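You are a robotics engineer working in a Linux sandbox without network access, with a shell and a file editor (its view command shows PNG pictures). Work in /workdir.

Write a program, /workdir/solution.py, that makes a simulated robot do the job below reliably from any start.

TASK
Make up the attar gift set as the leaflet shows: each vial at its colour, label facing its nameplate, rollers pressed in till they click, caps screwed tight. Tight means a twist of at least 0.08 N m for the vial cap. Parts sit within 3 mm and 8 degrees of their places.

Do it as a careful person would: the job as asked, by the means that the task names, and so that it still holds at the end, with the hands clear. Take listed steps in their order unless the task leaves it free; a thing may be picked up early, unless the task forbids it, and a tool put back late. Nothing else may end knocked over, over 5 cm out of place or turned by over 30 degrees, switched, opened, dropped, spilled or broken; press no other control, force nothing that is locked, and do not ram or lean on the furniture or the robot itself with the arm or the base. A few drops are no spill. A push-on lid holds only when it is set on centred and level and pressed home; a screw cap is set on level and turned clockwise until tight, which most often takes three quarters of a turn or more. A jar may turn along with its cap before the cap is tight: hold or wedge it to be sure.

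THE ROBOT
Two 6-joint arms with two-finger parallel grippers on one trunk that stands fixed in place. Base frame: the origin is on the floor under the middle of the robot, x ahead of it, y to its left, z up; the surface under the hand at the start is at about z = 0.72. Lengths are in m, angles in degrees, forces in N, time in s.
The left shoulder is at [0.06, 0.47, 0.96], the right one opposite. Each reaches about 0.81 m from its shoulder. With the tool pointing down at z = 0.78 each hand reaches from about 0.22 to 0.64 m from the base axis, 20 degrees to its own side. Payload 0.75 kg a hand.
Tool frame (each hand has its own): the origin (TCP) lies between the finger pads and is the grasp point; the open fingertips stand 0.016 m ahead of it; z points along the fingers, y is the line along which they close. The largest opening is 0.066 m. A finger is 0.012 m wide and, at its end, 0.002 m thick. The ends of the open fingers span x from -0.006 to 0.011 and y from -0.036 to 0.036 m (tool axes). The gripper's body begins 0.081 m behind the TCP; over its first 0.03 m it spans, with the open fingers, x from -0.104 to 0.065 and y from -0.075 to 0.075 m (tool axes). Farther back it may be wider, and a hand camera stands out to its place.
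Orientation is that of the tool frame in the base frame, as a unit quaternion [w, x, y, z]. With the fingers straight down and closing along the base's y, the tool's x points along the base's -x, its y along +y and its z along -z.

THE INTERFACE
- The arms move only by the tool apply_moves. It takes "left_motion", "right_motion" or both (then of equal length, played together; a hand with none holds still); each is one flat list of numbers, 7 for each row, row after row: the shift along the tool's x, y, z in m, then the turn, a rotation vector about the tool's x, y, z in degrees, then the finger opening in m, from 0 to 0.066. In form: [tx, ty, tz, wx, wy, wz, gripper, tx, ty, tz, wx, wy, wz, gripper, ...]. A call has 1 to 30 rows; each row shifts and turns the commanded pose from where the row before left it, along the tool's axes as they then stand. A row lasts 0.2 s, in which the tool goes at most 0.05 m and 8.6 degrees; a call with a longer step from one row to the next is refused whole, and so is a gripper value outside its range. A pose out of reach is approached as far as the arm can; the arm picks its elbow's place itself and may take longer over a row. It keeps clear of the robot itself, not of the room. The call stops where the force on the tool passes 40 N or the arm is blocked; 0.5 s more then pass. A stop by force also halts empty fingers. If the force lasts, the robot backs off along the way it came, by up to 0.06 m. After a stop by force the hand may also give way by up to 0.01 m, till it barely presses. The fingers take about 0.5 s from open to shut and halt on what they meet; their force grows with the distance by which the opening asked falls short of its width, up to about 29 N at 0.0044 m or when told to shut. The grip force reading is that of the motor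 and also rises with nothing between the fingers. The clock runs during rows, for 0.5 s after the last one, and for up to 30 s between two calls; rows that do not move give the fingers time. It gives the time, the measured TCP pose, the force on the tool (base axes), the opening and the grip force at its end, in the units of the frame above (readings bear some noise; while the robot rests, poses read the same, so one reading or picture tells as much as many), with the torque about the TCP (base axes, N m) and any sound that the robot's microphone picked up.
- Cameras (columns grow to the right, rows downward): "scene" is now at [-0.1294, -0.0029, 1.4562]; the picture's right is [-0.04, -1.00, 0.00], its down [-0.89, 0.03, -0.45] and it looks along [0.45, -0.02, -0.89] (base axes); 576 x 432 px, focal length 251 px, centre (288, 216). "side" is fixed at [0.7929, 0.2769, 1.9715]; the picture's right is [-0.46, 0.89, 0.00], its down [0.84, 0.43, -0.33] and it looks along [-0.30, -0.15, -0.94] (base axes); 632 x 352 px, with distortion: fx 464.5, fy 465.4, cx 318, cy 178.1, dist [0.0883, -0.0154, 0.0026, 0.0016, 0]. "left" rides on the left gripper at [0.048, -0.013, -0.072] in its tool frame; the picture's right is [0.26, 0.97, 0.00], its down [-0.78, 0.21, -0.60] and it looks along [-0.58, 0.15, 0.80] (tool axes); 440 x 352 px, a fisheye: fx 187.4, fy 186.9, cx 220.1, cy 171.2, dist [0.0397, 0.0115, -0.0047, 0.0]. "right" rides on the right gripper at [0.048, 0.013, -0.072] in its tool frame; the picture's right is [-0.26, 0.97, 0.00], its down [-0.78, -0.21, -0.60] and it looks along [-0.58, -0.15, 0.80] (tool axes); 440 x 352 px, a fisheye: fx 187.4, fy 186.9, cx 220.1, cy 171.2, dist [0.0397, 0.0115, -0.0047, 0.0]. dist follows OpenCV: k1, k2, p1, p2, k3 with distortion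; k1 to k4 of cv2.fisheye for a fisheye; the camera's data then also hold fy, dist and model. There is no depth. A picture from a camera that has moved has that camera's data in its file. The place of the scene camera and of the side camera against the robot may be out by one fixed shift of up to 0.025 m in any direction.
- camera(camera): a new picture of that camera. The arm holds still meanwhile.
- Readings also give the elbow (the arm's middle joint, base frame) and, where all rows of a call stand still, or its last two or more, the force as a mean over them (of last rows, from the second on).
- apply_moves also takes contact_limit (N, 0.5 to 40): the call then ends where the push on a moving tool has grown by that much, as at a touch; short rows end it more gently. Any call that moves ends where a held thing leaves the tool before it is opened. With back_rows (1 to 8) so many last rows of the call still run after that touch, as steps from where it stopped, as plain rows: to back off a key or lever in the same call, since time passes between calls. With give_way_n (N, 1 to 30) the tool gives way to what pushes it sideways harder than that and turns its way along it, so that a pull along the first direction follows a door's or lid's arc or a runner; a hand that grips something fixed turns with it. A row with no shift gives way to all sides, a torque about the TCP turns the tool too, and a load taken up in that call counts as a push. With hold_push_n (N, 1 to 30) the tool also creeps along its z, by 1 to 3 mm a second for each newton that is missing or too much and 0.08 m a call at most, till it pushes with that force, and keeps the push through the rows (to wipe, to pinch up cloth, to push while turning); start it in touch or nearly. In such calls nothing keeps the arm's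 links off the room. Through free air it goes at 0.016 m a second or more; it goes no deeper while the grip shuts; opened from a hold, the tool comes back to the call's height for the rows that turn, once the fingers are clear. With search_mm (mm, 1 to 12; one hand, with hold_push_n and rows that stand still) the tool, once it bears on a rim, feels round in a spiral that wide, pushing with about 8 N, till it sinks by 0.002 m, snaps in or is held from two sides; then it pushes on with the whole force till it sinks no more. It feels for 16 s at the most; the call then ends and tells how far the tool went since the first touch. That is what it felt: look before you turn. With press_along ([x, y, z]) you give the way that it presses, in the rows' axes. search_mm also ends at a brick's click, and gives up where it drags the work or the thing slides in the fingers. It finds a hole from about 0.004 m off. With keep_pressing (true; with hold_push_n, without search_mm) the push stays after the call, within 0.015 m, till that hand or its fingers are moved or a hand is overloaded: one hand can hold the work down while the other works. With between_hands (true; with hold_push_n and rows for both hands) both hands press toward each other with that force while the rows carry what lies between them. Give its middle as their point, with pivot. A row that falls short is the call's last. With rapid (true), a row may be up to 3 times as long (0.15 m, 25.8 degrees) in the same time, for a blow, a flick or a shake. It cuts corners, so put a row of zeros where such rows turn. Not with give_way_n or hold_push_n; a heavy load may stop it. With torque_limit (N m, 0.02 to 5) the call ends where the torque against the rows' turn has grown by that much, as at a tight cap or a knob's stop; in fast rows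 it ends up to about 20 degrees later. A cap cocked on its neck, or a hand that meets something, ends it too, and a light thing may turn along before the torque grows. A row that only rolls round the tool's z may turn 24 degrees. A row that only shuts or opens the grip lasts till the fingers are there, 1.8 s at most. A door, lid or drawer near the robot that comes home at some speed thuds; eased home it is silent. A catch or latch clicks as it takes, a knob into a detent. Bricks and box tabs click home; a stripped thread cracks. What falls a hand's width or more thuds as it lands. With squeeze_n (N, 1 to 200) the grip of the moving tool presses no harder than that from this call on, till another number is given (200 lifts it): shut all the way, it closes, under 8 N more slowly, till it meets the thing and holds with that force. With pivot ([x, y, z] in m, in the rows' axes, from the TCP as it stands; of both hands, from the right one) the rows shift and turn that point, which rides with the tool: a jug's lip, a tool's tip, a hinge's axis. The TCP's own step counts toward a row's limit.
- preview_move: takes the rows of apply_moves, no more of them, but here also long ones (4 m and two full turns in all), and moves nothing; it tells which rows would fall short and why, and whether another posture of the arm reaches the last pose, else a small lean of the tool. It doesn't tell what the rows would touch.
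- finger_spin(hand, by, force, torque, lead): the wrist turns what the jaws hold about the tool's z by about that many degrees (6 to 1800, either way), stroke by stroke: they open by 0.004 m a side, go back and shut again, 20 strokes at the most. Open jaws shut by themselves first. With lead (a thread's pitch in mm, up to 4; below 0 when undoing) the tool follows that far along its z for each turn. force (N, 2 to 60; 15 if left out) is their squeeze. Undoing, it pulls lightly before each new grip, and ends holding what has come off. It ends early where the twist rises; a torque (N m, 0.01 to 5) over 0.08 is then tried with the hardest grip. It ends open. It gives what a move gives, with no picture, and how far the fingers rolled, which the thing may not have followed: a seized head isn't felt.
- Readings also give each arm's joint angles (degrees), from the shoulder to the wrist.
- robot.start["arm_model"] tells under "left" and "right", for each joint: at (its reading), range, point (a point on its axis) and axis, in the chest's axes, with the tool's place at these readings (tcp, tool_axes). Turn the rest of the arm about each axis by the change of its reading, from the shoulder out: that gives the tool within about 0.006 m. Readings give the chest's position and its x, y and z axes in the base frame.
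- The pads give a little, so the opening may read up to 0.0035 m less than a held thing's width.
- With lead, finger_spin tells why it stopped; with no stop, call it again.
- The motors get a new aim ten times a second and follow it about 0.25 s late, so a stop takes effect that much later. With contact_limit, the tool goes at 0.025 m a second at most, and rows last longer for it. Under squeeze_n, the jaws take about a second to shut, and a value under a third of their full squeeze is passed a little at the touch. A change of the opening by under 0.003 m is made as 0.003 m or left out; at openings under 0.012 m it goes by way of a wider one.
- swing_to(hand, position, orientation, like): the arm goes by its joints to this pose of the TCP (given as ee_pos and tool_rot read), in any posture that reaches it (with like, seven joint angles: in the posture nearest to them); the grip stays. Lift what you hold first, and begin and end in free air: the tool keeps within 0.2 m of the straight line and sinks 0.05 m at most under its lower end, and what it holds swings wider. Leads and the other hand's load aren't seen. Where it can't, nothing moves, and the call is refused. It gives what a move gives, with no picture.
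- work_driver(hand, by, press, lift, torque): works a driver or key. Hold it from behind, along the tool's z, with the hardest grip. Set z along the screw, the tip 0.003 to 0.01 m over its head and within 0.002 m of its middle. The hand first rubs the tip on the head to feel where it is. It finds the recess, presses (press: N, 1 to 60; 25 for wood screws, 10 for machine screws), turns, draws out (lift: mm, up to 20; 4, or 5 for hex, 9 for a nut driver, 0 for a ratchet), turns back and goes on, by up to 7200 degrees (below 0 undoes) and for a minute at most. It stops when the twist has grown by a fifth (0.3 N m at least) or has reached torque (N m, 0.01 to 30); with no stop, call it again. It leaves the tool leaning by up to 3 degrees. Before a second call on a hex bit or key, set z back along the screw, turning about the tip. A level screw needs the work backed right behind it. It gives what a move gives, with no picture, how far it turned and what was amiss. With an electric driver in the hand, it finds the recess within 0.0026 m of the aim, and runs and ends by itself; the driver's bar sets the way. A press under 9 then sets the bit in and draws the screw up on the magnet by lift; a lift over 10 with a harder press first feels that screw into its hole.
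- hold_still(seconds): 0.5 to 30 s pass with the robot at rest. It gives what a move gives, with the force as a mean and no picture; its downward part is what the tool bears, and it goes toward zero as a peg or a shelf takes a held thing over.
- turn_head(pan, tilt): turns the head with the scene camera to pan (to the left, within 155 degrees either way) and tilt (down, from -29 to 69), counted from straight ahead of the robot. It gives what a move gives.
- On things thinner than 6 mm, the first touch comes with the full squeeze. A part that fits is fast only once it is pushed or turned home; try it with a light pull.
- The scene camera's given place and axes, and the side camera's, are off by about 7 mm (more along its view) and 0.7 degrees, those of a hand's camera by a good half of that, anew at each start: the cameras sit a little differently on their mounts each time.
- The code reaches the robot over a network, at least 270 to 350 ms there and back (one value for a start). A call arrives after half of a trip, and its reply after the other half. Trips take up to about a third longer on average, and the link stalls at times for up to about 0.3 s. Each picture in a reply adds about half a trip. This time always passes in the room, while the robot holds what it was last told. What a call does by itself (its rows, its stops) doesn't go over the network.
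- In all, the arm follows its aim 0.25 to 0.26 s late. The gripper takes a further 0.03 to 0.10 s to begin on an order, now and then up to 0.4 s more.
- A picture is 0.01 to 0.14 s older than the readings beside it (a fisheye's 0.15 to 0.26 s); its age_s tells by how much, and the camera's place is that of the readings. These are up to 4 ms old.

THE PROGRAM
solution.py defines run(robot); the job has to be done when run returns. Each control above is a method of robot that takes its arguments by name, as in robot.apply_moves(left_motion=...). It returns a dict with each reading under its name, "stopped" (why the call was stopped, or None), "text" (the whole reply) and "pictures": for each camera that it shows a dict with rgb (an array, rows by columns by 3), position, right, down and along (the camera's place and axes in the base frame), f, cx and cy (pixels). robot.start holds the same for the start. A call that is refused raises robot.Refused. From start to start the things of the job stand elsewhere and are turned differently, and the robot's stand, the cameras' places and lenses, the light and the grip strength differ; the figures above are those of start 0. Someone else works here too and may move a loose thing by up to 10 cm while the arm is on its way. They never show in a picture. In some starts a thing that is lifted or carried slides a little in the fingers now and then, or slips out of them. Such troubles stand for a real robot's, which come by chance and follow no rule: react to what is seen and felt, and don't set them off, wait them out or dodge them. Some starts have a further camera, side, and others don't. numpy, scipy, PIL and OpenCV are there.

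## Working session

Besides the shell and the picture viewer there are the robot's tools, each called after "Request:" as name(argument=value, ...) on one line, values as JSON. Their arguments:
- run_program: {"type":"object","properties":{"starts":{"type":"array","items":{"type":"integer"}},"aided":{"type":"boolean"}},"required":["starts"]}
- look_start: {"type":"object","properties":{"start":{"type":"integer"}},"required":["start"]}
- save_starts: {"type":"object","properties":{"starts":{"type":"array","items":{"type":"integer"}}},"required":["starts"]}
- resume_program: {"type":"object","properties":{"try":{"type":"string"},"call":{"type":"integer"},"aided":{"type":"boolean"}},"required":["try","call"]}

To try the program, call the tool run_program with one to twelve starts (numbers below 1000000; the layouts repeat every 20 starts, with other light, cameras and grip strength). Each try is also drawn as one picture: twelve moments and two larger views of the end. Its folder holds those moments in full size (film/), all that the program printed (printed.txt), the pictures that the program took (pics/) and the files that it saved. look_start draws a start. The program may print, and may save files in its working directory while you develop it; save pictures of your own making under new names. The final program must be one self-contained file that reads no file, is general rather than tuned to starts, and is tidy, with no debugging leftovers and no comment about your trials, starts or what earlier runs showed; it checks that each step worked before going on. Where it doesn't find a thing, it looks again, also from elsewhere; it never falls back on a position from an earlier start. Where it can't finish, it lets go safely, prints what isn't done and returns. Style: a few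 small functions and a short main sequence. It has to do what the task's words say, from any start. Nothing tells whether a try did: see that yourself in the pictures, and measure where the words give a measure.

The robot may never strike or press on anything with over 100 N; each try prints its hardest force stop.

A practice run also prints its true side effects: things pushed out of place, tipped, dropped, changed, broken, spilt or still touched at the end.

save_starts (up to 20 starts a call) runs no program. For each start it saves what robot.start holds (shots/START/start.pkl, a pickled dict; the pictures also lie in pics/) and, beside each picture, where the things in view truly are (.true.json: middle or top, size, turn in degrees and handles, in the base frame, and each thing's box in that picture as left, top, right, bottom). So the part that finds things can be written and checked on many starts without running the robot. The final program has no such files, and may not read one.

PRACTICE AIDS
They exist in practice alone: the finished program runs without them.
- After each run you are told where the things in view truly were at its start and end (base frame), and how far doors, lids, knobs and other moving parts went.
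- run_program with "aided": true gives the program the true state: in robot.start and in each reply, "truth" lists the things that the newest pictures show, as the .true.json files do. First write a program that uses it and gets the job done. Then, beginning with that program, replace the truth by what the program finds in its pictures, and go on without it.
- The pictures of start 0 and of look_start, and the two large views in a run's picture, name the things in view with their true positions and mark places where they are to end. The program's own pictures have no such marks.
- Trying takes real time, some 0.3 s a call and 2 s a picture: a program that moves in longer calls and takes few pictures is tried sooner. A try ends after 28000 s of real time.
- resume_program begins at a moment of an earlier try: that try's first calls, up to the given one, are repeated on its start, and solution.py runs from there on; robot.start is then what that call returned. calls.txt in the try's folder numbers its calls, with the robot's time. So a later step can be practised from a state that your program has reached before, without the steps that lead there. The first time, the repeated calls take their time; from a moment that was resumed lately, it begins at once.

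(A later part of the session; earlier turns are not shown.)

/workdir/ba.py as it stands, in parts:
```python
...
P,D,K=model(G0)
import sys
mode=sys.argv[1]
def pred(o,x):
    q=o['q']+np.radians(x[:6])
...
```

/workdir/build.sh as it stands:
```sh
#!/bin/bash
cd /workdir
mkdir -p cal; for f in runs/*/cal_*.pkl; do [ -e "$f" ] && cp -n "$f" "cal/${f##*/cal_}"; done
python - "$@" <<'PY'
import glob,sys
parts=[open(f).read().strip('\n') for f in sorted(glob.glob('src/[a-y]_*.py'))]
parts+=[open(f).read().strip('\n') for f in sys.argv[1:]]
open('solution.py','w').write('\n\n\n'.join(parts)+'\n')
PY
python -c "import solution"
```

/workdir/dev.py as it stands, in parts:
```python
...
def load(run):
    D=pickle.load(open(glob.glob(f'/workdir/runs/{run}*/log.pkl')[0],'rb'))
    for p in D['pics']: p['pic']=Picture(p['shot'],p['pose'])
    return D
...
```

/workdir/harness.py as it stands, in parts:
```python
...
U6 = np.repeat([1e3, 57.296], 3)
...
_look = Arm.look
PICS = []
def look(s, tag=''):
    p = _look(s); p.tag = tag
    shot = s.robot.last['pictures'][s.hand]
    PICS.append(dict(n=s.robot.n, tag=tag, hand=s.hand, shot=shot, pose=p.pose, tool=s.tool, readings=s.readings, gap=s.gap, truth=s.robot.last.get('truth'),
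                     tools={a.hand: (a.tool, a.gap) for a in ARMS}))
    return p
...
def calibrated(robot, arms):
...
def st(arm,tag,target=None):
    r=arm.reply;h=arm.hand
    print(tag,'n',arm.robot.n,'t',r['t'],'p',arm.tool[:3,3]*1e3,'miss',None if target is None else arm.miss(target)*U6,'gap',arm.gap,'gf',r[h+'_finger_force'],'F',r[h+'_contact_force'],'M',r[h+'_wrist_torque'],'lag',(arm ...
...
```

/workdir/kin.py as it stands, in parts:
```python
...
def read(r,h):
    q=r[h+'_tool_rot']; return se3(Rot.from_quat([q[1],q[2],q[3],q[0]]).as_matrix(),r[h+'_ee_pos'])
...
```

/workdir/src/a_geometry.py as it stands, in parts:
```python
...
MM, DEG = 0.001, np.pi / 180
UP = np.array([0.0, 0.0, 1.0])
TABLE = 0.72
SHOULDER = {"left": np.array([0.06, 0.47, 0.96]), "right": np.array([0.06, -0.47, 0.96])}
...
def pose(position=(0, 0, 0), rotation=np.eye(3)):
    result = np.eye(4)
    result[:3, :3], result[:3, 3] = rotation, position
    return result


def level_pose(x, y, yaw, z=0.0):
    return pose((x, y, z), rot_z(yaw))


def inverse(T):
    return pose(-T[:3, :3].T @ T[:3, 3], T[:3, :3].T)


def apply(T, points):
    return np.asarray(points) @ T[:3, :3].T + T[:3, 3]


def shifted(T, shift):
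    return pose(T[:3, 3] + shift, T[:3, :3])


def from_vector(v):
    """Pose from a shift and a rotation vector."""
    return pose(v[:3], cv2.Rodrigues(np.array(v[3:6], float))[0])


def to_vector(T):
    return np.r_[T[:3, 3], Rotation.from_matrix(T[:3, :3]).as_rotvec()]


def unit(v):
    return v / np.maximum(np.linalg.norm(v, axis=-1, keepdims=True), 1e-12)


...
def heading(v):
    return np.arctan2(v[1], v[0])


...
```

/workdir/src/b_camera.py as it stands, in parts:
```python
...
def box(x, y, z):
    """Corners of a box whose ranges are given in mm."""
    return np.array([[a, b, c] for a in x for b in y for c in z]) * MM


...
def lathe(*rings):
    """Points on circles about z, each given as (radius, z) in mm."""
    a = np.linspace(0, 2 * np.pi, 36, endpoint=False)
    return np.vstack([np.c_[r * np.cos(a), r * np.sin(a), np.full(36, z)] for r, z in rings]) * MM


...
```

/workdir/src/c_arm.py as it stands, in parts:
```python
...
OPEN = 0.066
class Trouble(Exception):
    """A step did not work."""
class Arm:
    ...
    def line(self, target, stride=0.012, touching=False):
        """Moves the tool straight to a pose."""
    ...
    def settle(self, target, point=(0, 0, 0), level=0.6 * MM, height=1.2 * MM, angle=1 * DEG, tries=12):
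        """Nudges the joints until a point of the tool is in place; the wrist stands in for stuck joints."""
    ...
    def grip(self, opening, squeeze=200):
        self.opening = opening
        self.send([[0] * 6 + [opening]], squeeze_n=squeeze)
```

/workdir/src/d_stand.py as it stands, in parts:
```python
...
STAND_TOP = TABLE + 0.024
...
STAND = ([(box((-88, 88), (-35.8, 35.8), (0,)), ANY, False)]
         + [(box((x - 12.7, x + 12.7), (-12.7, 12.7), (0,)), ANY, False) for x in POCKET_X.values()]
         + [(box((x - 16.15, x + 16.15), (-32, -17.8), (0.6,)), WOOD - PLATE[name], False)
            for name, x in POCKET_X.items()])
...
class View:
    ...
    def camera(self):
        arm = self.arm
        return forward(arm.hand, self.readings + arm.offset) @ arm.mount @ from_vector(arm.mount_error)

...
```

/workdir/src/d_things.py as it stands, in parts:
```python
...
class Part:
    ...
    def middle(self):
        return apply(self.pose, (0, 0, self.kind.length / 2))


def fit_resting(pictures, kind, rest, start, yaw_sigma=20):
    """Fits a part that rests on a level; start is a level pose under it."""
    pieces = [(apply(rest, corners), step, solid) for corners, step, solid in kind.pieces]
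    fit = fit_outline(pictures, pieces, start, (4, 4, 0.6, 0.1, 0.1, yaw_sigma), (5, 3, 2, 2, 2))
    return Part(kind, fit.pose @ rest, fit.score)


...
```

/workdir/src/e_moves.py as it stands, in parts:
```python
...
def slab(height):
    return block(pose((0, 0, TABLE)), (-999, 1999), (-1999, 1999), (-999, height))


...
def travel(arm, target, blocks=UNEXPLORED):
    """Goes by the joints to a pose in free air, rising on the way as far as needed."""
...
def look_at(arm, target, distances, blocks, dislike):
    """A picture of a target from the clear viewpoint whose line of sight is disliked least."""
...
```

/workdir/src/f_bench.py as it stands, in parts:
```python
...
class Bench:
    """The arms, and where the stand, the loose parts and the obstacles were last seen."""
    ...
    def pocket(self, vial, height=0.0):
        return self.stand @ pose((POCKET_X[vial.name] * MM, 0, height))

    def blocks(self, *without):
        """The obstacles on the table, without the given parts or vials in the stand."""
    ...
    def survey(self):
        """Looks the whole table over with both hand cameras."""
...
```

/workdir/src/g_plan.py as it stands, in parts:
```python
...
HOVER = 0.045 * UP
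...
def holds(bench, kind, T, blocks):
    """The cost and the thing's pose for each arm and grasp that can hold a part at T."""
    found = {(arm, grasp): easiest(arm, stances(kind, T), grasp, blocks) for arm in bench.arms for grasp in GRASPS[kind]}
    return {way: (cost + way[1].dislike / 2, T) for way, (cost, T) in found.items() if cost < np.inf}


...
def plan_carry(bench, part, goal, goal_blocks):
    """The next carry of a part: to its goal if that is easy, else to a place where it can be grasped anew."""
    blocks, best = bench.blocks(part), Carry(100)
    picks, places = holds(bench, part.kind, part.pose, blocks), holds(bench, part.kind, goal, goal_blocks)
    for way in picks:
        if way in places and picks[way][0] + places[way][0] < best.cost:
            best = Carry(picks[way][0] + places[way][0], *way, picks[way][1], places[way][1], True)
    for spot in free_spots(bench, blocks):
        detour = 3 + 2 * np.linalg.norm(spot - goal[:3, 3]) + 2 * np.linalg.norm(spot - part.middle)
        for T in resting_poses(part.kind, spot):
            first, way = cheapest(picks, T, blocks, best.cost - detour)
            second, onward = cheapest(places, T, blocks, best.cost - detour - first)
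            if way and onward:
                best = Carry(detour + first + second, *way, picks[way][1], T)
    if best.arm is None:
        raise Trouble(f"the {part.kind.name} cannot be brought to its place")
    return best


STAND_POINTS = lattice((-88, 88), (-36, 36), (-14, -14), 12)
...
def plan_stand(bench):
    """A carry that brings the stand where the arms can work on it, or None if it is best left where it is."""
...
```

```bash
cd /workdir && python - <<'EOF'
s=open('src/g_plan.py').read()
s=s.replace('''    picks, places = holds(bench, part.kind, part.pose, blocks), holds(bench, part.kind, goal, goal_blocks)
    for way in picks:
        if way in places and''','''    places = holds(bench, part.kind, goal, goal_blocks)
    for skew in (0, 18 * DEG, -18 * DEG):
        picks = holds(bench, part.kind, turned(part.pose, part.middle, skew * UP), blocks)
        if picks:
            break
    for way in picks:
        if not skew and way in places and''')
open('src/g_plan.py','w').write(s)
s=open('src/a_geometry.py').read()
s=s.replace('''def to_vector(T):''','''def turned(T, pivot, turn):
    """A pose turned about a point by a rotation vector."""
    return from_vector(np.r_[pivot, turn]) @ pose(-pivot) @ T


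def to_vector(T):''')
open('src/a_geometry.py','w').write(s)
EOF
cat > src/h_hands.py <<'EOF'
# ---------------------------------------------------------------- taking, carrying and setting down
PADS = np.array([0.0025, 0, 0.01])
SQUEEZE = 25


def move(arm, T, stride=0.012, touching=False):
    if not arm.line(T, stride, touching):
        raise Trouble("the hand was stopped or lost what it held")


def lower(arm, T, point=PADS):
    """Comes down to a pose that is close to the table, lining up just above it."""
    move(arm, shifted(T, 0.004 * UP))
    arm.settle(shifted(T, 0.004 * UP), point, level=1.0 * MM, tries=6)
    move(arm, T, touching=True)


def take(arm, T, grasp):
    """Takes a thing whose pose is T from the hand's place above it."""
    lower(arm, T @ grasp.pose)
    arm.grip(0, SQUEEZE)
    if abs(arm.gap - grasp.width) > 0.004:
        let_go(arm)
        raise Trouble("the fingers missed")


def let_go(arm):
    arm.grip(min(arm.gap + 0.016, OPEN))
    arm.load = arm.load[:0]
    arm.line(shifted(arm.tool, HOVER))


def find_in_hand(arm, picture, kind, held):
    """The held part's pose against the tool, as the hand's picture shows it."""
    pieces = [(apply(held, corners) - PADS, step, solid) for corners, step, solid in kind.pieces]
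    fit = fit_outline([picture], pieces, arm.tool @ pose(PADS), (1.5, 0.5, 1.5, 1, 8, 1), (7, 5, 3, 2, 2))
    if fit.score < 0.3:
        raise Trouble(f"the {kind.name} does not sit right in the fingers")
    return inverse(arm.tool) @ fit.pose @ pose(-PADS) @ held


def pick_up(bench, part, carry):
    """Looks once more from above the part, takes it and lifts it; returns its pose against the tool."""
    arm, grasp = bench.use(carry.arm), carry.grasp
    arm.opening = grasp.opening
    travel(arm, shifted(carry.start @ grasp.pose, HOVER), bench.blocks() + [slab(0)])
    base = pose((*part.middle[:2], TABLE))
    again = fit_resting([arm.look()], part.kind, inverse(base) @ part.pose, base, 4)
    if again.score < 0.25:
        raise Trouble(f"the {part.kind.name} has been moved")
    start = again.pose @ inverse(part.pose) @ carry.start
    take(arm, start, grasp)
    held = inverse(grasp.pose)
    arm.load = apply(held, lathe((part.kind.radius / MM, 0), (part.kind.radius / MM, part.kind.length / MM))[::6])
    bench.parts.remove(part)
    move(arm, shifted(arm.tool, HOVER))
    return held


def set_down(arm, T, blocks):
    travel(arm, shifted(T, HOVER), blocks + [slab(0)])
    lower(arm, shifted(T, -0.5 * MM * UP))
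    let_go(arm)


def fetch(bench, part, goal, vial):
    """Brings a part above its goal, by way of other places if need be.

    Returns the arm, the part's pose against the tool and the goal, turned to suit the grasp.
    """
    for _ in range(4):
        bench.inspect(part)
        carry = plan_carry(bench, part, goal, bench.blocks(part, vial))
        arm, held = carry.arm, pick_up(bench, part, carry)
        if carry.final:
            held = find_in_hand(arm, arm.look(), part.kind, held)
            travel(arm, shifted(carry.end, 0.025 * UP) @ inverse(held), bench.blocks() + [slab(0)])
            return arm, held, carry.end
        set_down(arm, carry.end @ carry.grasp.pose, bench.blocks())
        part.pose = carry.end
        bench.parts.append(part)
    raise Trouble(f"the {part.kind.name} could not be grasped the right way")


def tilt_in(arm, held, rim, edge, tilt, inset, dip, depth):
    """Brings the held part home with one point of its lower edge first, which feels the way.

    rim is the part's pose with its bottom level with the rim. The edge point is set in from the rim,
    dipped, slid against the rim and then kept there while the part comes upright and goes down.
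    """
    pivot = apply(rim, edge)
    out = unit(pivot - rim[:3, 3])

    def tool(aside, down, share):
        return shifted(turned(rim, pivot, np.cross(UP, out) * tilt * share), aside * out - down * UP) @ inverse(held)

    move(arm, tool(-inset, -0.004, 1))
    arm.settle(tool(-inset, -0.004, 1), apply(held, edge), level=0.8 * MM, tries=8)
    for aside, down, share in ((-inset, dip, 1), (0.7 * inset, dip, 1), (0.5 * inset, dip + 0.001, 0), (0, depth, 0)):
        move(arm, tool(aside, down, share), 0.004, touching=True)
    return rim[2, 3] - (arm.tool @ held)[2, 3]
EOF
cat > src/i_steps.py <<'EOF'
# ---------------------------------------------------------------- the steps of the job
def fit_stand(picture, stand, blockers=()):
    """The stand's pose as a near picture shows it."""
    fit = fit_outline([picture], STAND, stand, (4, 4, 0.5, 0.3, 0.3, 3), (8, 5, 3, 2, 2), blockers)
    if fit.score < 0.5 or fit.count < 60:
        raise Trouble("the stand is not where it was seen")
    return level_pose(*fit.pose[:2, 3], heading(fit.pose[:, 0]), STAND_TOP)


def look_at_stand(bench, arm):
    picture = look_at(bench.use(arm), bench.stand[:3, 3], (0.17, 0.2, 0.24), bench.blocks() + [slab(0)], lambda sight: -2 * sight[2])
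    bench.stand = fit_stand(picture, bench.stand)


def place_stand(bench):
    carry = plan_stand(bench)
    if carry:
        arm, grasp = carry.arm, carry.grasp
        look_at_stand(bench, arm)
        arm.opening = grasp.width + 0.013
        travel(arm, shifted(bench.stand @ grasp.pose, HOVER), bench.blocks() + [slab(0)])
        bench.stand = fit_stand(arm.look(), bench.stand)
        take(arm, bench.stand, grasp)
        arm.load = apply(inverse(grasp.pose), STAND_POINTS[::3] - 0.01 * UP)
        move(arm, shifted(arm.tool, 0.03 * UP))
        bench.stand = carry.end
        set_down(arm, carry.end @ grasp.pose, bench.blocks(bench))
        look_at_stand(bench, arm)


def seat_vial(bench, vial):
    part = max((part for part in bench.parts if part.kind is vial), key=lambda part: part.score)
    arm, held, _ = fetch(bench, part, bench.pocket(vial, -0.003), vial)
    picture = arm.look()
    held = find_in_hand(arm, picture, vial, held)
    bench.stand = fit_stand(picture, bench.stand, [apply(arm.tool @ held, box((-13, 13), (-13, 13), (0, 60)))])
    rim = bench.pocket(vial)
    corner = np.sign(apply(inverse(rim), SHOULDER[arm.hand])) * [0.012, 0.012, 0]
    depth = tilt_in(arm, held, rim, corner, 11 * DEG, 0.0035, 0.004, 0.0175)
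    print('depth', depth)
    let_go(arm)
    bench.built[vial].append(part)
EOF
python - <<'EOF'
s=open('/workdir/harness.py').read()
s=s.replace('''    p = _look(s); p.tag = tag
''','''    import sys
    p = _look(s); p.tag = tag = tag or sys._getframe(1).f_code.co_name + '<' + sys._getframe(2).f_code.co_name
''')
s+='''
def ck_name(r): return 'ck_%s.pkl' % '_'.join('%.4f' % v for v in np.r_[r['t'], r['left_ee_pos'], r['right_ee_pos']])
KINDS = {k.name: k for k in VIALS + [ROLLER, CAP]}
def checkpoint(bench, extra, tag):
    robot = bench.arms[0].robot; robot.camera(camera='left'); robot.hold_still(seconds=0.5)
    pk = lambda p: (p.kind.name, p.pose, p.score)
    d = {k: v for k, v in vars(bench).items() if k not in ('arms', 'parts', 'built')}
    pickle.dump((d, [{k: v for k, v in vars(a).items() if k not in ('robot', 'reply')} for a in bench.arms], [pk(p) for p in bench.parts],
                 {v.name: [pk(p) for p in b] for v, b in bench.built.items()}, extra), open(ck_name(robot.last), 'wb'))
    print('CHECKPOINT', tag, 'call', robot.n + extra.get('n0', 0), 't', robot.last['t'])
def restore(bench):
    import os
    name = '/workdir/cal/' + ck_name(bench.arms[0].robot.start)
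    if not os.path.exists(name): return None
    d, arms, parts, built, extra = pickle.load(open(name, 'rb')); un = lambda p: Part(KINDS[p[0]], *p[1:])
    vars(bench).update(d); bench.parts = [un(p) for p in parts]; bench.built = {KINDS[k]: [un(p) for p in b] for k, b in built.items()}
    for a, v in zip(bench.arms, arms): vars(a).update(v)
    return extra
def truth_of(name, near):
    c = [t for t in (PICS[-1]['truth'] or []) if name in t['name'] and (name != 'roller' or 'plug' in t['name'])]
    c.sort(key=lambda t: np.linalg.norm(np.array(t['centre']) - near))
    return c[0] if c else None
def compare(tag, name, T, length):
    mid = apply(T, (0, 0, length / 2)); t = truth_of(name, mid)
    print('   %s %s n%d est %s tilt %.0f yaw %.0f' % (tag, name, PICS[-1]['n'], mid * 1e3, np.arccos(np.clip(T[2, 2], -1, 1)) / DEG, heading(T[:, 0] if T[2, 2] > .7 else T[:, 2]) / DEG),
          t and 'true-est %s tilt %s yaw %s' % ((np.array(t['centre']) - mid) * 1e3, t['tilt'], t['yaw']))
def spy(name, after):
    f = globals()[name]
    def g(*a, **k):
        r = f(*a, **k); after(r, *a, **k); return r
    globals()[name] = g
def show_carry(c, *a):
    if c: g = c.grasp.pose; print('PLAN', a[1].kind.name if len(a) > 1 else 'stand', c.arm.hand, 'final' if c.final else 'stage', 'pitch %.0f cost %.1f' % (np.arccos(np.clip(-g[2, 2], -1, 1)) / DEG, c.cost), 'ends' if abs(g[2, 1]) > .5 else '', c.start[:3, 3], c.end[:3, 3], 'cam z %.2f %.2f' % ((c.start @ g)[2, 0], (c.end @ g)[2, 0]))
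spy('plan_carry', show_carry); spy('plan_stand', show_carry)
spy('find_in_hand', lambda r, arm, pic, kind, held: (print('   in hand change', to_vector(pose(-PADS) @ r @ inverse(held) @ pose(PADS)) * U6), compare('held', kind.name, arm.tool @ r, kind.length)))
spy('fit_stand', lambda r, pic, old, *a: (print('   stand change', to_vector(inverse(old) @ r) * U6), compare('fit', 'stand', r, -.024)))
spy('take', lambda r, arm, T, g: st(arm, '   took', T @ g.pose))
_fo = fit_outline
def fit_outline(*a, **k):
    import sys
    r = _fo(*a, **k); who = sys._getframe(1).f_code.co_name
    if who not in ('fit_resting', 'search_stand', '<listcomp>', 'calibrate') or sys._getframe(2).f_code.co_name == 'pick_up': print('   fit', who, 'score %.2f count %d' % (r.score, r.count), to_vector(inverse(a[2]) @ r.pose) * U6)
    return r
_insp = Bench.inspect
def inspect(s, part, *a):
    r = _insp(s, part, *a); compare('inspected(%d, %.2f)' % (len(r), part.score), part.kind.name, part.pose, part.kind.length); return r
Bench.inspect = inspect
def begin(robot):
    bench = Bench(robot); extra = restore(bench)
    if extra is None:
        bench.stand, TT, fix = calibrated(robot, bench.arms); extra = dict(fix=fix)
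        bench.survey(); print('survey', [(p.kind.name, round(p.score, 2), p.middle.round(2)) for p in bench.parts], bench.front)
        checkpoint(bench, extra, 'survey')
    return bench, extra
'''
open('/workdir/harness.py','w').write(s)
s=open('/workdir/build.sh').read()
s=s.replace('python - "$@"','for f in runs/*/ck_*.pkl; do [ -e "$f" ] && cp -n "$f" cal/; done\npython - "$@"')
open('/workdir/build.sh','w').write(s)
EOF
cat > exp.py <<'EOF'
def main(robot):
    bench, extra = begin(robot)
    place_stand(bench); checkpoint(bench, extra, 'stand')
    for vial in VIALS:
        try: seat_vial(bench, vial)
        except Trouble as e: print('TROUBLE', e); break
        arm = bench.arms[1]; arm.look('after'); compare('seated', vial.name, bench.pocket(vial, VIAL_FOOT), .06)
    checkpoint(bench, extra, 'vials')
EOF
./build.sh harness.py exp.py && python t17.py 14 | cut -c1-300
```

```text
14 dislike 4.7 -> 0.0 ['stand l p0 c0.4 at [28.  2.] move [-47.  -4.   0.]'] 1.4s [0.6, 0.55, 0.49, 0.53, 0.55, 0.57]
     ros r p0 c0.0 | jas r p0 c0.0 | khu r p10 c0.1 | rol l p65 c0.5 | rol l* p45 c5.3>l p55 c0.3 | rol l* p90 c4.9>l p65 c0.2 | cap l* p75 c5.0>l p45 c0.6 | cap l p60 c0.7 | cap l p60 c1.7 3.4s
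```

Request:
run_program(starts=[0,4,7,9], aided=true)

```text
start 0: the program ran to its end; ended at 283 s after 155 calls; force stops 0; side effects: none; picture: runs/010_start0/film.png
truly, at the start (base frame, m): attar gift stand middle [0.485, 0.003, 0.732], turned 151.0 degrees; rose attar vial middle [0.527, -0.17, 0.75], turned 91.0 degrees; jasmine attar vial middle [0.567, -0.124, 0.75], turned 30.0 degrees; khus attar vial middle [0.291, -0.124, 0.75], turned -87.0 degrees; roller plug middle [0.428, 0.218, 0.727], turned -162.0 degrees; vial cap middle [0.281, 0.079, 0.731], turned 138.0 degrees; roller plug middle [0.479, 0.336, 0.727], turned -47.0 degrees; vial cap middle [0.38, 0.214, 0.731], turned 80.0 degrees; roller plug middle [0.3, 0.26, 0.727], turned -111.0 degrees; vial cap middle [0.446, 0.422, 0.731], turned -178.0 degrees; leaflet middle [0.751, 0.118, 0.853], turned -94.0 degrees
truly, at the end (base frame, m): attar gift stand middle [0.355, -0.035, 0.732], turned 178.0 degrees; rose attar vial middle [0.411, -0.037, 0.758], turned 178.0 degrees; jasmine attar vial middle [0.333, -0.034, 0.756], turned -161.0 degrees; khus attar vial middle [0.286, -0.039, 0.774], turned -180.0 degrees; roller plug middle [0.428, 0.218, 0.727], turned -162.0 degrees; vial cap middle [0.281, 0.079, 0.731], turned 138.0 degrees; roller plug middle [0.479, 0.336, 0.727], turned -47.0 degrees; vial cap middle [0.38, 0.214, 0.731], turned 80.0 degrees; roller plug middle [0.3, 0.26, 0.727], turned -111.0 degrees; vial cap middle [0.446, 0.422, 0.731], turned -178.0 degrees
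  0.19 -0.16  0.29 -0.37]
   in hand change [-0.17  0.09  0.19 -0.16  0.29 -0.37]
   held khus n141 est [282.04 -48.69 794.58] tilt 0 yaw -179 true-est [-1.04 -0.31  2.42] tilt 1 yaw -179.0
   fit fit_stand score 0.62 count 186 [ 0.14 -2.9   0.99 -0.16  0.4  -0.03]
   stand change [ 0.14 -2.9   0.    0.    0.   -0.03]
   fit stand n141 est [338.15 -44.64 732.  ] tilt 0 yaw -180 true-est [ 1.85 -0.36  0.  ] tilt 0 yaw -180.0
depth 0.0025862474880384845
   seated khus n153 est [282.15 -44.95 758.  ] tilt 0 yaw -180 true-est [ 3.85  5.95 16.  ] tilt 0 yaw -180.0
CHECKPOINT vials call 155 t 283.0

start 4: the program ran to its end; ended at 257 s after 139 calls; force stops 0; side effects: none; picture: runs/010_start4/film.png
truly, at the start (base frame, m): attar gift stand middle [0.418, 0.071, 0.732], turned 106.0 degrees; rose attar vial middle [0.495, -0.154, 0.75], turned -127.0 degrees; jasmine attar vial middle [0.521, -0.228, 0.75], turned -134.0 degrees; khus attar vial middle [0.426, -0.205, 0.75], turned -69.0 degrees; roller plug middle [0.613, 0.187, 0.727], turned 75.0 degrees; vial cap middle [0.56, 0.116, 0.731], turned -116.0 degrees; roller plug middle [0.579, 0.233, 0.727], turned 65.0 degrees; vial cap middle [0.288, 0.205, 0.731], turned -103.0 degrees; roller plug middle [0.266, 0.145, 0.727], turned 78.0 degrees; vial cap middle [0.379, 0.225, 0.731], turned -125.0 degrees
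truly, at the end (base frame, m): attar gift stand middle [0.338, -0.022, 0.732], turned 106.0 degrees; rose attar vial middle [0.354, -0.075, 0.758], turned 107.0 degrees; jasmine attar vial middle [0.338, -0.022, 0.758], turned 104.0 degrees; khus attar vial middle [0.491, -0.182, 0.732], turned -83.0 degrees; roller plug middle [0.613, 0.187, 0.727], turned 75.0 degrees; vial cap middle [0.56, 0.116, 0.731], turned -116.0 degrees; roller plug middle [0.579, 0.233, 0.727], turned 65.0 degrees; vial cap middle [0.288, 0.205, 0.731], turned -103.0 degrees; roller plug middle [0.266, 0.145, 0.727], turned 78.0 degrees; vial cap middle [0.379, 0.225, 0.731], turned -125.0 degrees; new dial middle [0.49, -0.49, 0.727], turned -90.0 degrees; leaflet middle [0.756, 0.051, 0.853], turned -93.0 degrees
4 ] sag [ 0.08 -0.22 -0.25 -0.59 -0.07  0.22]
   fit find_in_hand score 0.76 count 75 [-1.2   0.2   0.53  0.41  1.52 -0.28]
   in hand change [-1.2   0.2   0.53  0.41  1.52 -0.28]
   held khus n136 est [ 435.37 -200.32  792.26] tilt 2 yaw -68 true-est [-6.37 -3.68  2.74] tilt 0 yaw -69.0
  [137 apply_moves] 255.2 stopped in row 7 (right hand): the held thing left the tool; the commanded pose is now the measured one ['stopped in row 7 (right hand): the held thing left the tool; the commanded pose is now the measured one']
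TROUBLE the arm was stopped on its way
CHECKPOINT vials call 139 t 257.0

start 7: the program ran to its end; ended at 286 s after 151 calls; force stops 0; side effects: none; picture: runs/010_start7/film.png
truly, at the start (base frame, m): attar gift stand middle [0.403, -0.008, 0.732], turned -180.0 degrees; rose attar vial middle [0.477, -0.293, 0.75], turned 173.0 degrees; jasmine attar vial middle [0.384, -0.173, 0.75], turned -121.0 degrees; khus attar vial middle [0.26, -0.127, 0.75], turned -56.0 degrees; roller plug middle [0.517, 0.098, 0.727], turned 145.0 degrees; vial cap middle [0.321, 0.139, 0.731], turned 136.0 degrees; roller plug middle [0.602, 0.213, 0.727], turned -107.0 degrees; vial cap middle [0.357, 0.078, 0.731], turned -29.0 degrees; roller plug middle [0.282, -0.001, 0.727], turned -122.0 degrees; vial cap middle [0.342, 0.284, 0.731], turned -42.0 degrees
truly, at the end (base frame, m): attar gift stand middle [0.386, -0.082, 0.732], turned -179.0 degrees; rose attar vial middle [0.442, -0.081, 0.758], turned -179.0 degrees; jasmine attar vial middle [0.386, -0.082, 0.758], turned -179.0 degrees; khus attar vial middle [0.33, -0.083, 0.758], turned -179.0 degrees; roller plug middle [0.517, 0.098, 0.727], turned 145.0 degrees; vial cap middle [0.321, 0.139, 0.731], turned 136.0 degrees; roller plug middle [0.602, 0.213, 0.727], turned -107.0 degrees; vial cap middle [0.357, 0.078, 0.731], turned -29.0 degrees; roller plug middle [0.282, -0.001, 0.727], turned -122.0 degrees; vial cap middle [0.342, 0.284, 0.731], turned -42.0 degrees; leaflet middle [0.75, 0.073, 0.853], turned -96.0 degrees; new dial middle [0.49, -0.49, 0.727], turned -90.0 degrees
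06  0.72 -0.02  0.79  0.73]
   in hand change [-0.54 -0.06  0.72 -0.02  0.79  0.73]
   held khus n138 est [327.39 -80.41 791.99] tilt 1 yaw 180 true-est [ 1.61 -3.59  1.01] tilt 1 yaw -180.0
   fit fit_stand score 0.88 count 183 [ 0.28 -0.4  -0.4   0.09 -0.47  0.23]
   stand change [ 0.28 -0.4   0.    0.    0.    0.23]
   fit stand n138 est [382.88 -77.04 732.  ] tilt 0 yaw -179 true-est [ 3.12 -4.96  0.  ] tilt 0 yaw -180.0
depth 0.016845863684177287
   seated khus n149 est [326.89 -77.96 758.  ] tilt 0 yaw -179 true-est [ 3.11 -5.04  0.  ] tilt 0 yaw -179.0
CHECKPOINT vials call 151 t 286.1

start 9: the program ran to its end; ended at 284 s after 155 calls; force stops 0; side effects: none; picture: runs/010_start9/film.png
truly, at the start (base frame, m): attar gift stand middle [0.489, 0.013, 0.732], turned -86.0 degrees; rose attar vial middle [0.417, -0.181, 0.75], turned 142.0 degrees; jasmine attar vial middle [0.511, -0.17, 0.75], turned -44.0 degrees; khus attar vial middle [0.309, -0.157, 0.75], turned -20.0 degrees; roller plug middle [0.395, 0.138, 0.727], turned 102.0 degrees; vial cap middle [0.367, 0.057, 0.731], turned 4.0 degrees; roller plug middle [0.415, 0.22, 0.727], turned -123.0 degrees; vial cap middle [0.257, 0.138, 0.731], turned 104.0 degrees; roller plug middle [0.28, -0.045, 0.727], turned 39.0 degrees; vial cap middle [0.4, 0.317, 0.731], turned 41.0 degrees
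truly, at the end (base frame, m): attar gift stand middle [0.357, -0.03, 0.732], turned -42.0 degrees; rose attar vial middle [0.316, 0.008, 0.758], turned -43.0 degrees; jasmine attar vial middle [0.358, -0.03, 0.758], turned -132.0 degrees; khus attar vial middle [0.399, -0.067, 0.758], turned -42.0 degrees; roller plug middle [0.395, 0.138, 0.727], turned 102.0 degrees; vial cap middle [0.367, 0.057, 0.731], turned 4.0 degrees; roller plug middle [0.415, 0.22, 0.727], turned -123.0 degrees; vial cap middle [0.257, 0.138, 0.731], turned 104.0 degrees; roller plug middle [0.28, -0.045, 0.727], turned 39.0 degrees; vial cap middle [0.4, 0.317, 0.731], turned 41.0 degrees; leaflet middle [0.74, 0.006, 0.853], turned -95.0 degrees; new dial middle [0.44, -0.49, 0.727], turned -90.0 degrees
 67 [-0.28 -0.05  0.4   0.1   0.51 -0.61]
   in hand change [-0.28 -0.05  0.4   0.1   0.51 -0.61]
   held khus n141 est [396.82 -71.25 790.9 ] tilt 1 yaw -41 true-est [1.18 4.25 2.1 ] tilt 2 yaw -42.0
   fit fit_stand score 0.86 count 276 [ 0.24 -1.33 -0.66 -0.08 -0.06  0.34]
   stand change [ 0.24 -1.33  0.    0.    0.    0.34]
   fit stand n141 est [355.62 -31.77 732.  ] tilt 0 yaw -41 true-est [2.38 2.77 0.  ] tilt 0 yaw -41.0
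depth 0.017267520078723786
   seated khus n153 est [397.72 -68.69 758.  ] tilt 0 yaw -41 true-est [1.28 1.69 0.  ] tilt 0 yaw -42.0
CHECKPOINT vials call 155 t 283.7
```

```bash
cd /workdir && cut -c1-260 runs/010_start0/out.txt
```

```text
stand [484.5    2.34 744.     0.     0.   151.37] calls 2
[ 0.69 -0.24  0.04 -1.75  0.72 -0.26] [-2.16  2.33 -1.12  0.44 -0.02 -0.  ]
[-0.57 -0.38  0.56  1.41 -0.37 -2.67] [ 0.99  0.81 -0.26  0.1   0.25 -0.04]
survey [('cap', np.float64(0.92), array([0.38, 0.21, 0.73])), ('cap', np.float64(0.89), array([0.44, 0.42, 0.73])), ('cap', np.float64(0.82), array([0.28, 0.08, 0.73])), ('rose', np.float64(0.79), array([ 0.53, -0.17,  0.75])), ('khus', np.float64(0.62), array
CHECKPOINT survey call 29 t 53.3
PLAN stand right final pitch 24 cost 2.2  [0.48 0.   0.74] [ 0.34 -0.05  0.74] cam z -0.41 -0.41
   fit fit_stand score 0.94 count 344 [-0.44  1.04 -0.36 -0.09 -0.04  0.01]
   stand change [-0.44  1.04  0.    0.    0.    0.01]
   fit stand n31 est [484.4    1.22 732.  ] tilt 0 yaw 151 true-est [0.6  1.78 0.  ] tilt 0 yaw 151.0
   fit fit_stand score 0.97 count 568 [ 0.82 -1.73 -1.05 -0.47  0.14 -0.4 ]
   stand change [ 0.82 -1.73  0.    0.    0.   -0.4 ]
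   fit stand n33 est [484.5    3.12 732.  ] tilt 0 yaw 151 true-est [ 0.5  -0.12  0.  ] tilt 0 yaw 151.0
   took n 38 t 71.2 p [508.64 -11.06 748.68] miss [-0.32 -0.6   0.56 -0.03  0.18 -0.16] gap 0.0302 gf 22.6 F [-7.3, -7.6, 2.5] M [0.17, -0.2, -0.06] lag [-0.05  0.1   0.59  0.05 -0.44  0.03] sag [-0.02 -0.53  0.23 -0.14 -0.37  0.04]
   fit fit_stand score 0.95 count 471 [ 0.16  1.76 -0.49  0.17 -0.15 -0.32]
   stand change [ 0.16  1.76  0.    0.    0.   -0.32]
   fit stand n48 est [339.88 -46.77 732.  ] tilt 0 yaw -179 true-est [0.12 0.77 0.  ] tilt 0 yaw -179.0
CHECKPOINT stand call 50 t 92.5
   inspected(4, 0.64) rose n58 est [ 527.96 -170.61  750.03] tilt 0 yaw 92 true-est [-0.96  0.61 -0.03] tilt 0 yaw 91.0
PLAN rose right final pitch 0 cost 0.0  [ 0.53 -0.17  0.72] [ 0.4  -0.05  0.74] cam z 0.00 0.00
   fit fit_resting score 0.54 count 33 [-1.22  1.04 -0.21 -0.    0.02  1.1 ]
   took n 65 t 125.1 p [ 525.22 -171.6   764.09] miss [ 1.66 -0.48  1.73 -0.14 -0.43 -0.11] gap 0.0231 gf 22.7 F [-9.4, -5.5, 2.1] M [0.08, -0.08, 0.0] lag [ 0.    0.27  0.1  -0.78 -0.39  0.45] sag [ 0.01 -0.54  0.44 -0.53 -0.12  0.34]
   fit find_in_hand score 0.70 count 66 [-0.13  0.5  -0.12  0.52 -1.49  0.28]
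   in hand change [-0.13  0.5  -0.12  0.52 -1.49  0.28]
   held rose n67 est [ 523.44 -170.26  790.9 ] tilt 2 yaw 93 true-est [-0.44 -0.74  2.1 ] tilt 1 yaw 92.0
   fit find_in_hand score 0.81 count 84 [-0.92 -0.11 -0.34  0.11  2.13  0.48]
   in hand change [-0.92 -0.11 -0.34  0.11  2.13  0.48]
   held rose n69 est [397.66 -44.05 798.36] tilt 2 yaw -179 true-est [-0.66 -0.95  1.64] tilt 1 yaw -180.0
   fit fit_stand score 0.86 count 277 [-0.19 -1.43 -0.22  0.06  0.07 -0.14]
   stand change [-0.19 -1.43  0.    0.    0.   -0.14]
   fit stand n69 est [340.04 -45.33 732.  ] tilt 0 yaw -179 true-est [-0.04 -0.67  0.  ] tilt 0 yaw -179.0
depth 0.017648967859285714
   seated rose n82 est [396.04 -44.45 758.  ] tilt 0 yaw -179 true-est [-1.04 -1.55  0.  ] tilt 0 yaw -179.0
   inspected(3, 0.59) jasmine n88 est [ 567.2  -124.46  749.65] tilt 0 yaw 33 true-est [-0.2   0.46  0.35] tilt 0 yaw 30.0
PLAN jasmine right final pitch 20 cost 0.5  [ 0.57 -0.12  0.72] [ 0.34 -0.05  0.74] cam z -0.34 -0.34
   fit fit_resting score 0.62 count 48 [-0.15  0.6  -0.52  0.   -0.02 -1.22]
   took n 99 t 182.4 p [ 566.76 -123.76  763.43] miss [-0.07 -0.31  2.07 -0.17  0.06 -0.02] gap 0.0231 gf 22.3 F [-2.8, -1.3, 1.5] M [0.06, -0.13, -0.01] lag [-0.03  0.08  0.71 -0.49 -0.15  0.09] sag [-0.05 -0.78  0.48 -0.44 -0.4   0.11]
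   fit find_in_hand score 0.71 count 86 [-0.14  0.37  0.39  0.6  -1.68 -0.21]
   in hand change [-0.14  0.37  0.39  0.6  -1.68 -0.21]
   held jasmine n101 est [ 566.36 -123.22  791.56] tilt 2 yaw 32 true-est [-0.36  0.22  4.44] tilt 0 yaw 32.0
   fit find_in_hand score 0.67 count 74 [ 1.46  0.09  0.69  1.19 -2.88  0.22]
   in hand change [ 1.46  0.09  0.69  1.19 -2.88  0.22]
   held jasmine n103 est [342.45 -44.23 793.3 ] tilt 2 yaw -180 true-est [-0.45 -0.77  3.7 ] tilt 3 yaw -179.0
   fit fit_stand score 0.71 count 218 [ 1.77  2.18  0.2  -0.09  0.08 -0.57]
   stand change [ 1.77  2.18  0.    0.    0.   -0.57]
   fit stand n103 est [338.3  -47.54 732.  ] tilt 0 yaw -180 true-est [-0.3  -0.46  0.  ] tilt 0 yaw -180.0
depth 0.005684889002180671
   seated jasmine n119 est [338.3  -47.54 758.  ] tilt 0 yaw -180 true-est [-19.3    0.54  -2.  ] tilt 90 yaw -170.0
   inspected(6, 0.69) khus n131 est [ 290.59 -124.51  749.64] tilt 0 yaw -86 true-est [0.41 0.51 0.36] tilt 0 yaw -87.0
PLAN khus right final pitch 0 cost 0.0  [ 0.29 -0.12  0.72] [ 0.28 -0.05  0.74] cam z -0.00 0.00
   fit fit_resting score 0.85 count 51 [-0.89 -0.64 -0.34  0.01  0.01 -0.18]
   took n 137 t 256.0 p [ 290.19 -122.1   764.51] miss [-0.64 -0.57  0.78 -0.07 -0.19  0.23] gap 0.0231 gf 22.4 F [-2.5, -2.0, 2.3] M [-0.07, 0.0, 0.04] lag [-0.3   0.62 -0.26  0.17 -0.14 -0.13] sag [-0.25  0.06 -0.07  0.33  0.14 -0.11]
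   fit find_in_hand score 0.81 count 82 [-0.72  0.29  0.42  0.38  1.3   0.86]
   in hand change [-0.72  0.29  0.42  0.38  1.3   0.86]
   held khus n139 est [ 289.48 -123.71  792.06] tilt 1 yaw -88 true-est [ 0.52 -0.29  1.94] tilt 0 yaw -88.0
   fit find_in_hand score 0.85 count 76 [-0.17  0.09  0.19 -0.16  0.29 -0.37]
   in hand change [-0.17  0.09  0.19 -0.16  0.29 -0.37]
   held khus n141 est [282.04 -48.69 794.58] tilt 0 yaw -179 true-est [-1.04 -0.31  2.42] tilt 1 yaw -179.0
   fit fit_stand score 0.62 count 186 [ 0.14 -2.9   0.99 -0.16  0.4  -0.03]
   stand change [ 0.14 -2.9   0.    0.    0.   -0.03]
   fit stand n141 est [338.15 -44.64 732.  ] tilt 0 yaw -180 true-est [ 1.85 -0.36  0.  ] tilt 0 yaw -180.0
depth 0.0025862474880384845
   seated khus n153 est [282.15 -44.95 758.  ] tilt 0 yaw -180 true-est [ 3.85  5.95 16.  ] tilt 0 yaw -180.0
CHECKPOINT vials call 155 t 283.0
```

```bash
cd /workdir && grep -v '^   fit find_in\|^   fit fit_stand' runs/010_start4/out.txt | cut -c1-240 | tail -32; echo; grep 'inspected\|seated\|depth' runs/010_start9/out.txt runs/010_start7/out.txt | cut -c1-200
```

```text
PLAN rose right final pitch 0 cost 0.0  [ 0.5  -0.15  0.72] [ 0.36 -0.07  0.74] cam z 0.00 -0.00
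   fit fit_resting score 0.67 count 41 [-0.41 -0.48 -0.51  0.02  0.    0.58]
   took n 69 t 128.2 p [ 497.81 -147.56  765.47] miss [ 0.04 -0.75 -0.7  -0.15  0.19 -0.04] gap 0.0232 gf 22.7 F [-0.5, 0.6, 2.2] M [-0.1, 0.14, 0.0] lag [-0.26  0.28  0.67 -0.47 -0.37 -0.12] sag [-0.04 -0.88  0.4  -0.47 -0.41  0.06]
   in hand change [-0.49  0.02  1.7   0.16  0.95  0.28]
   held rose n71 est [ 499.47 -148.28  793.12] tilt 1 yaw -128 true-est [-4.47 -5.72  2.88] tilt 0 yaw -127.0
   in hand change [ 0.1   0.27 -0.13 -0.82  0.1  -0.54]
   held rose n73 est [356.83 -70.25 797.66] tilt 1 yaw 108 true-est [-4.83 -4.75  1.34] tilt 2 yaw 109.0
   stand change [-1.44  0.13  0.    0.    0.   -0.02]
   fit stand n73 est [341.41 -18.2  732.  ] tilt 0 yaw 107 true-est [-2.41 -3.8   0.  ] tilt 0 yaw 106.0
depth 0.016739285867348852
   seated rose n84 est [357.65 -71.79 758.  ] tilt 0 yaw 107 true-est [-2.65 -2.21  0.  ] tilt 0 yaw 107.0
   inspected(4, 0.56) jasmine n92 est [ 526.87 -222.97  749.16] tilt 0 yaw -129 true-est [-5.87 -5.03  0.84] tilt 0 yaw -134.0
PLAN jasmine right final pitch 0 cost 0.0  [ 0.53 -0.22  0.72] [ 0.34 -0.02  0.74] cam z -0.00 0.00
   fit fit_resting score 0.67 count 41 [-0.01 -0.05  0.06  0.01  0.02  0.04]
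   took n 102 t 185.9 p [ 526.04 -221.75  762.35] miss [ 2.43  0.64  2.87  0.23 -0.39  0.2 ] gap 0.0235 gf 22.0 F [-1.5, -1.6, 3.2] M [0.02, 0.13, -0.03] lag [-0.28  0.45 -0.53 -0.59  0.19  0.04] sag [-0.04 -0.31  0.26 -0.61 -0.08  0.32]
   in hand change [-3.24  0.13 -1.12  0.04  0.69  0.69]
   held jasmine n104 est [ 523.65 -222.17  788.99] tilt 1 yaw -130 true-est [-6.65 -5.83  3.01] tilt 0 yaw -133.0
   in hand change [ 0.1   0.05 -0.04  0.58  0.29 -0.5 ]
   held jasmine n106 est [342.12 -19.73 796.2 ] tilt 1 yaw 107 true-est [-4.12 -3.27  0.8 ] tilt 2 yaw 104.0
   stand change [ 0.4  -0.76  0.    0.    0.    0.8 ]
   fit stand n106 est [342.03 -17.59 732.  ] tilt 0 yaw 108 true-est [-3.03 -3.41  0.  ] tilt 0 yaw 107.0
depth 0.017366216666863554
   seated jasmine n115 est [342.03 -17.59 758.  ] tilt 0 yaw 108 true-est [-4.03 -4.41  0.  ] tilt 0 yaw 104.0
   inspected(6, 0.69) khus n127 est [ 432.13 -201.48  749.07] tilt 0 yaw -67 true-est [-6.13 -3.52  0.93] tilt 0 yaw -69.0
PLAN khus right final pitch 10 cost 0.1  [ 0.43 -0.2   0.72] [0.33 0.04 0.74] cam z -0.17 -0.17
   fit fit_resting score 0.68 count 45 [ 0.18 -0.22 -0.14 -0.    0.03 -1.65]
   took n 134 t 249.4 p [ 433.93 -201.43  764.26] miss [-1.21 -1.28  0.98 -0.41  0.26 -0.02] gap 0.023 gf 23.0 F [0.7, 0.5, 3.9] M [-0.14, 0.19, -0.09] lag [-0.06  0.4   0.25 -0.83  0.24  0.4 ] sag [ 0.08 -0.22 -0.25 -0.59 -0.07  0.22]
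   in hand change [-1.2   0.2   0.53  0.41  1.52 -0.28]
   held khus n136 est [ 435.37 -200.32  792.26] tilt 2 yaw -68 true-est [-6.37 -3.68  2.74] tilt 0 yaw -69.0
  [137 apply_moves] 255.2 stopped in row 7 (right hand): the held thing left the tool; the commanded pose is now the measured one ['stopped in row 7 (right hand): the held thing left the tool; the commanded pose is now the measured one']
TROUBLE the arm was stopped on its way
CHECKPOINT vials call 139 t 257.0

runs/010_start9/out.txt:   inspected(5, 0.71) rose n66 est [ 414.11 -183.36  750.48] tilt 0 yaw 141 true-est [ 2.89  2.36 -0.48] tilt 0 yaw 142.0
runs/010_start9/out.txt:depth 0.015475471725987844
runs/010_start9/out.txt:   seated rose n85 est [313.61   7.51 758.  ] tilt 0 yaw -42 true-est [2.39 2.49 0.  ] tilt 0 yaw -42.0
runs/010_start9/out.txt:   inspected(2, 0.61) jasmine n89 est [ 508.69 -172.94  749.43] tilt 0 yaw 45 true-est [2.31 2.94 0.57] tilt 0 yaw -44.0
runs/010_start9/out.txt:depth 0.016276133746765176
runs/010_start9/out.txt:   seated jasmine n117 est [356.32 -30.61 758.  ] tilt 0 yaw -42 true-est [1.68 2.61 0.  ] tilt 0 yaw -131.0
runs/010_start9/out.txt:   inspected(6, 0.65) khus n129 est [ 306.75 -159.04  750.2 ] tilt 0 yaw -19 true-est [ 2.25  2.04 -0.2 ] tilt 0 yaw -20.0
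runs/010_start9/out.txt:depth 0.017267520078723786
runs/010_start9/out.txt:   seated khus n153 est [397.72 -68.69 758.  ] tilt 0 yaw -41 true-est [1.28 1.69 0.  ] tilt 0 yaw -42.0
runs/010_start7/out.txt:   inspected(5, 0.70) rose n63 est [ 478.53 -287.15  749.54] tilt 0 yaw 174 true-est [-1.53 -5.85  0.46] tilt 0 yaw 173.0
runs/010_start7/out.txt:depth 0.017208650828723915
runs/010_start7/out.txt:   seated rose n85 est [440.65 -75.17 758.  ] tilt 0 yaw -179 true-est [ 1.35 -6.83  0.  ] tilt 0 yaw 180.0
runs/010_start7/out.txt:   inspected(3, 0.53) jasmine n91 est [ 383.36 -169.44  749.5 ] tilt 0 yaw -125 true-est [ 0.64 -3.56  0.5 ] tilt 0 yaw -121.0
runs/010_start7/out.txt:depth 0.017205151412692077
runs/010_start7/out.txt:   seated jasmine n115 est [383.17 -77.44 758.  ] tilt 0 yaw -179 true-est [ 2.83 -4.56  0.  ] tilt 0 yaw -180.0
runs/010_start7/out.txt:   inspected(7, 0.76) khus n129 est [ 258.83 -124.27  749.77] tilt 0 yaw -55 true-est [ 1.17 -2.73  0.23] tilt 0 yaw -56.0
runs/010_start7/out.txt:depth 0.016845863684177287
runs/010_start7/out.txt:   seated khus n149 est [326.89 -77.96 758.  ] tilt 0 yaw -179 true-est [ 3.11 -5.04  0.  ] tilt 0 yaw -179.0
```

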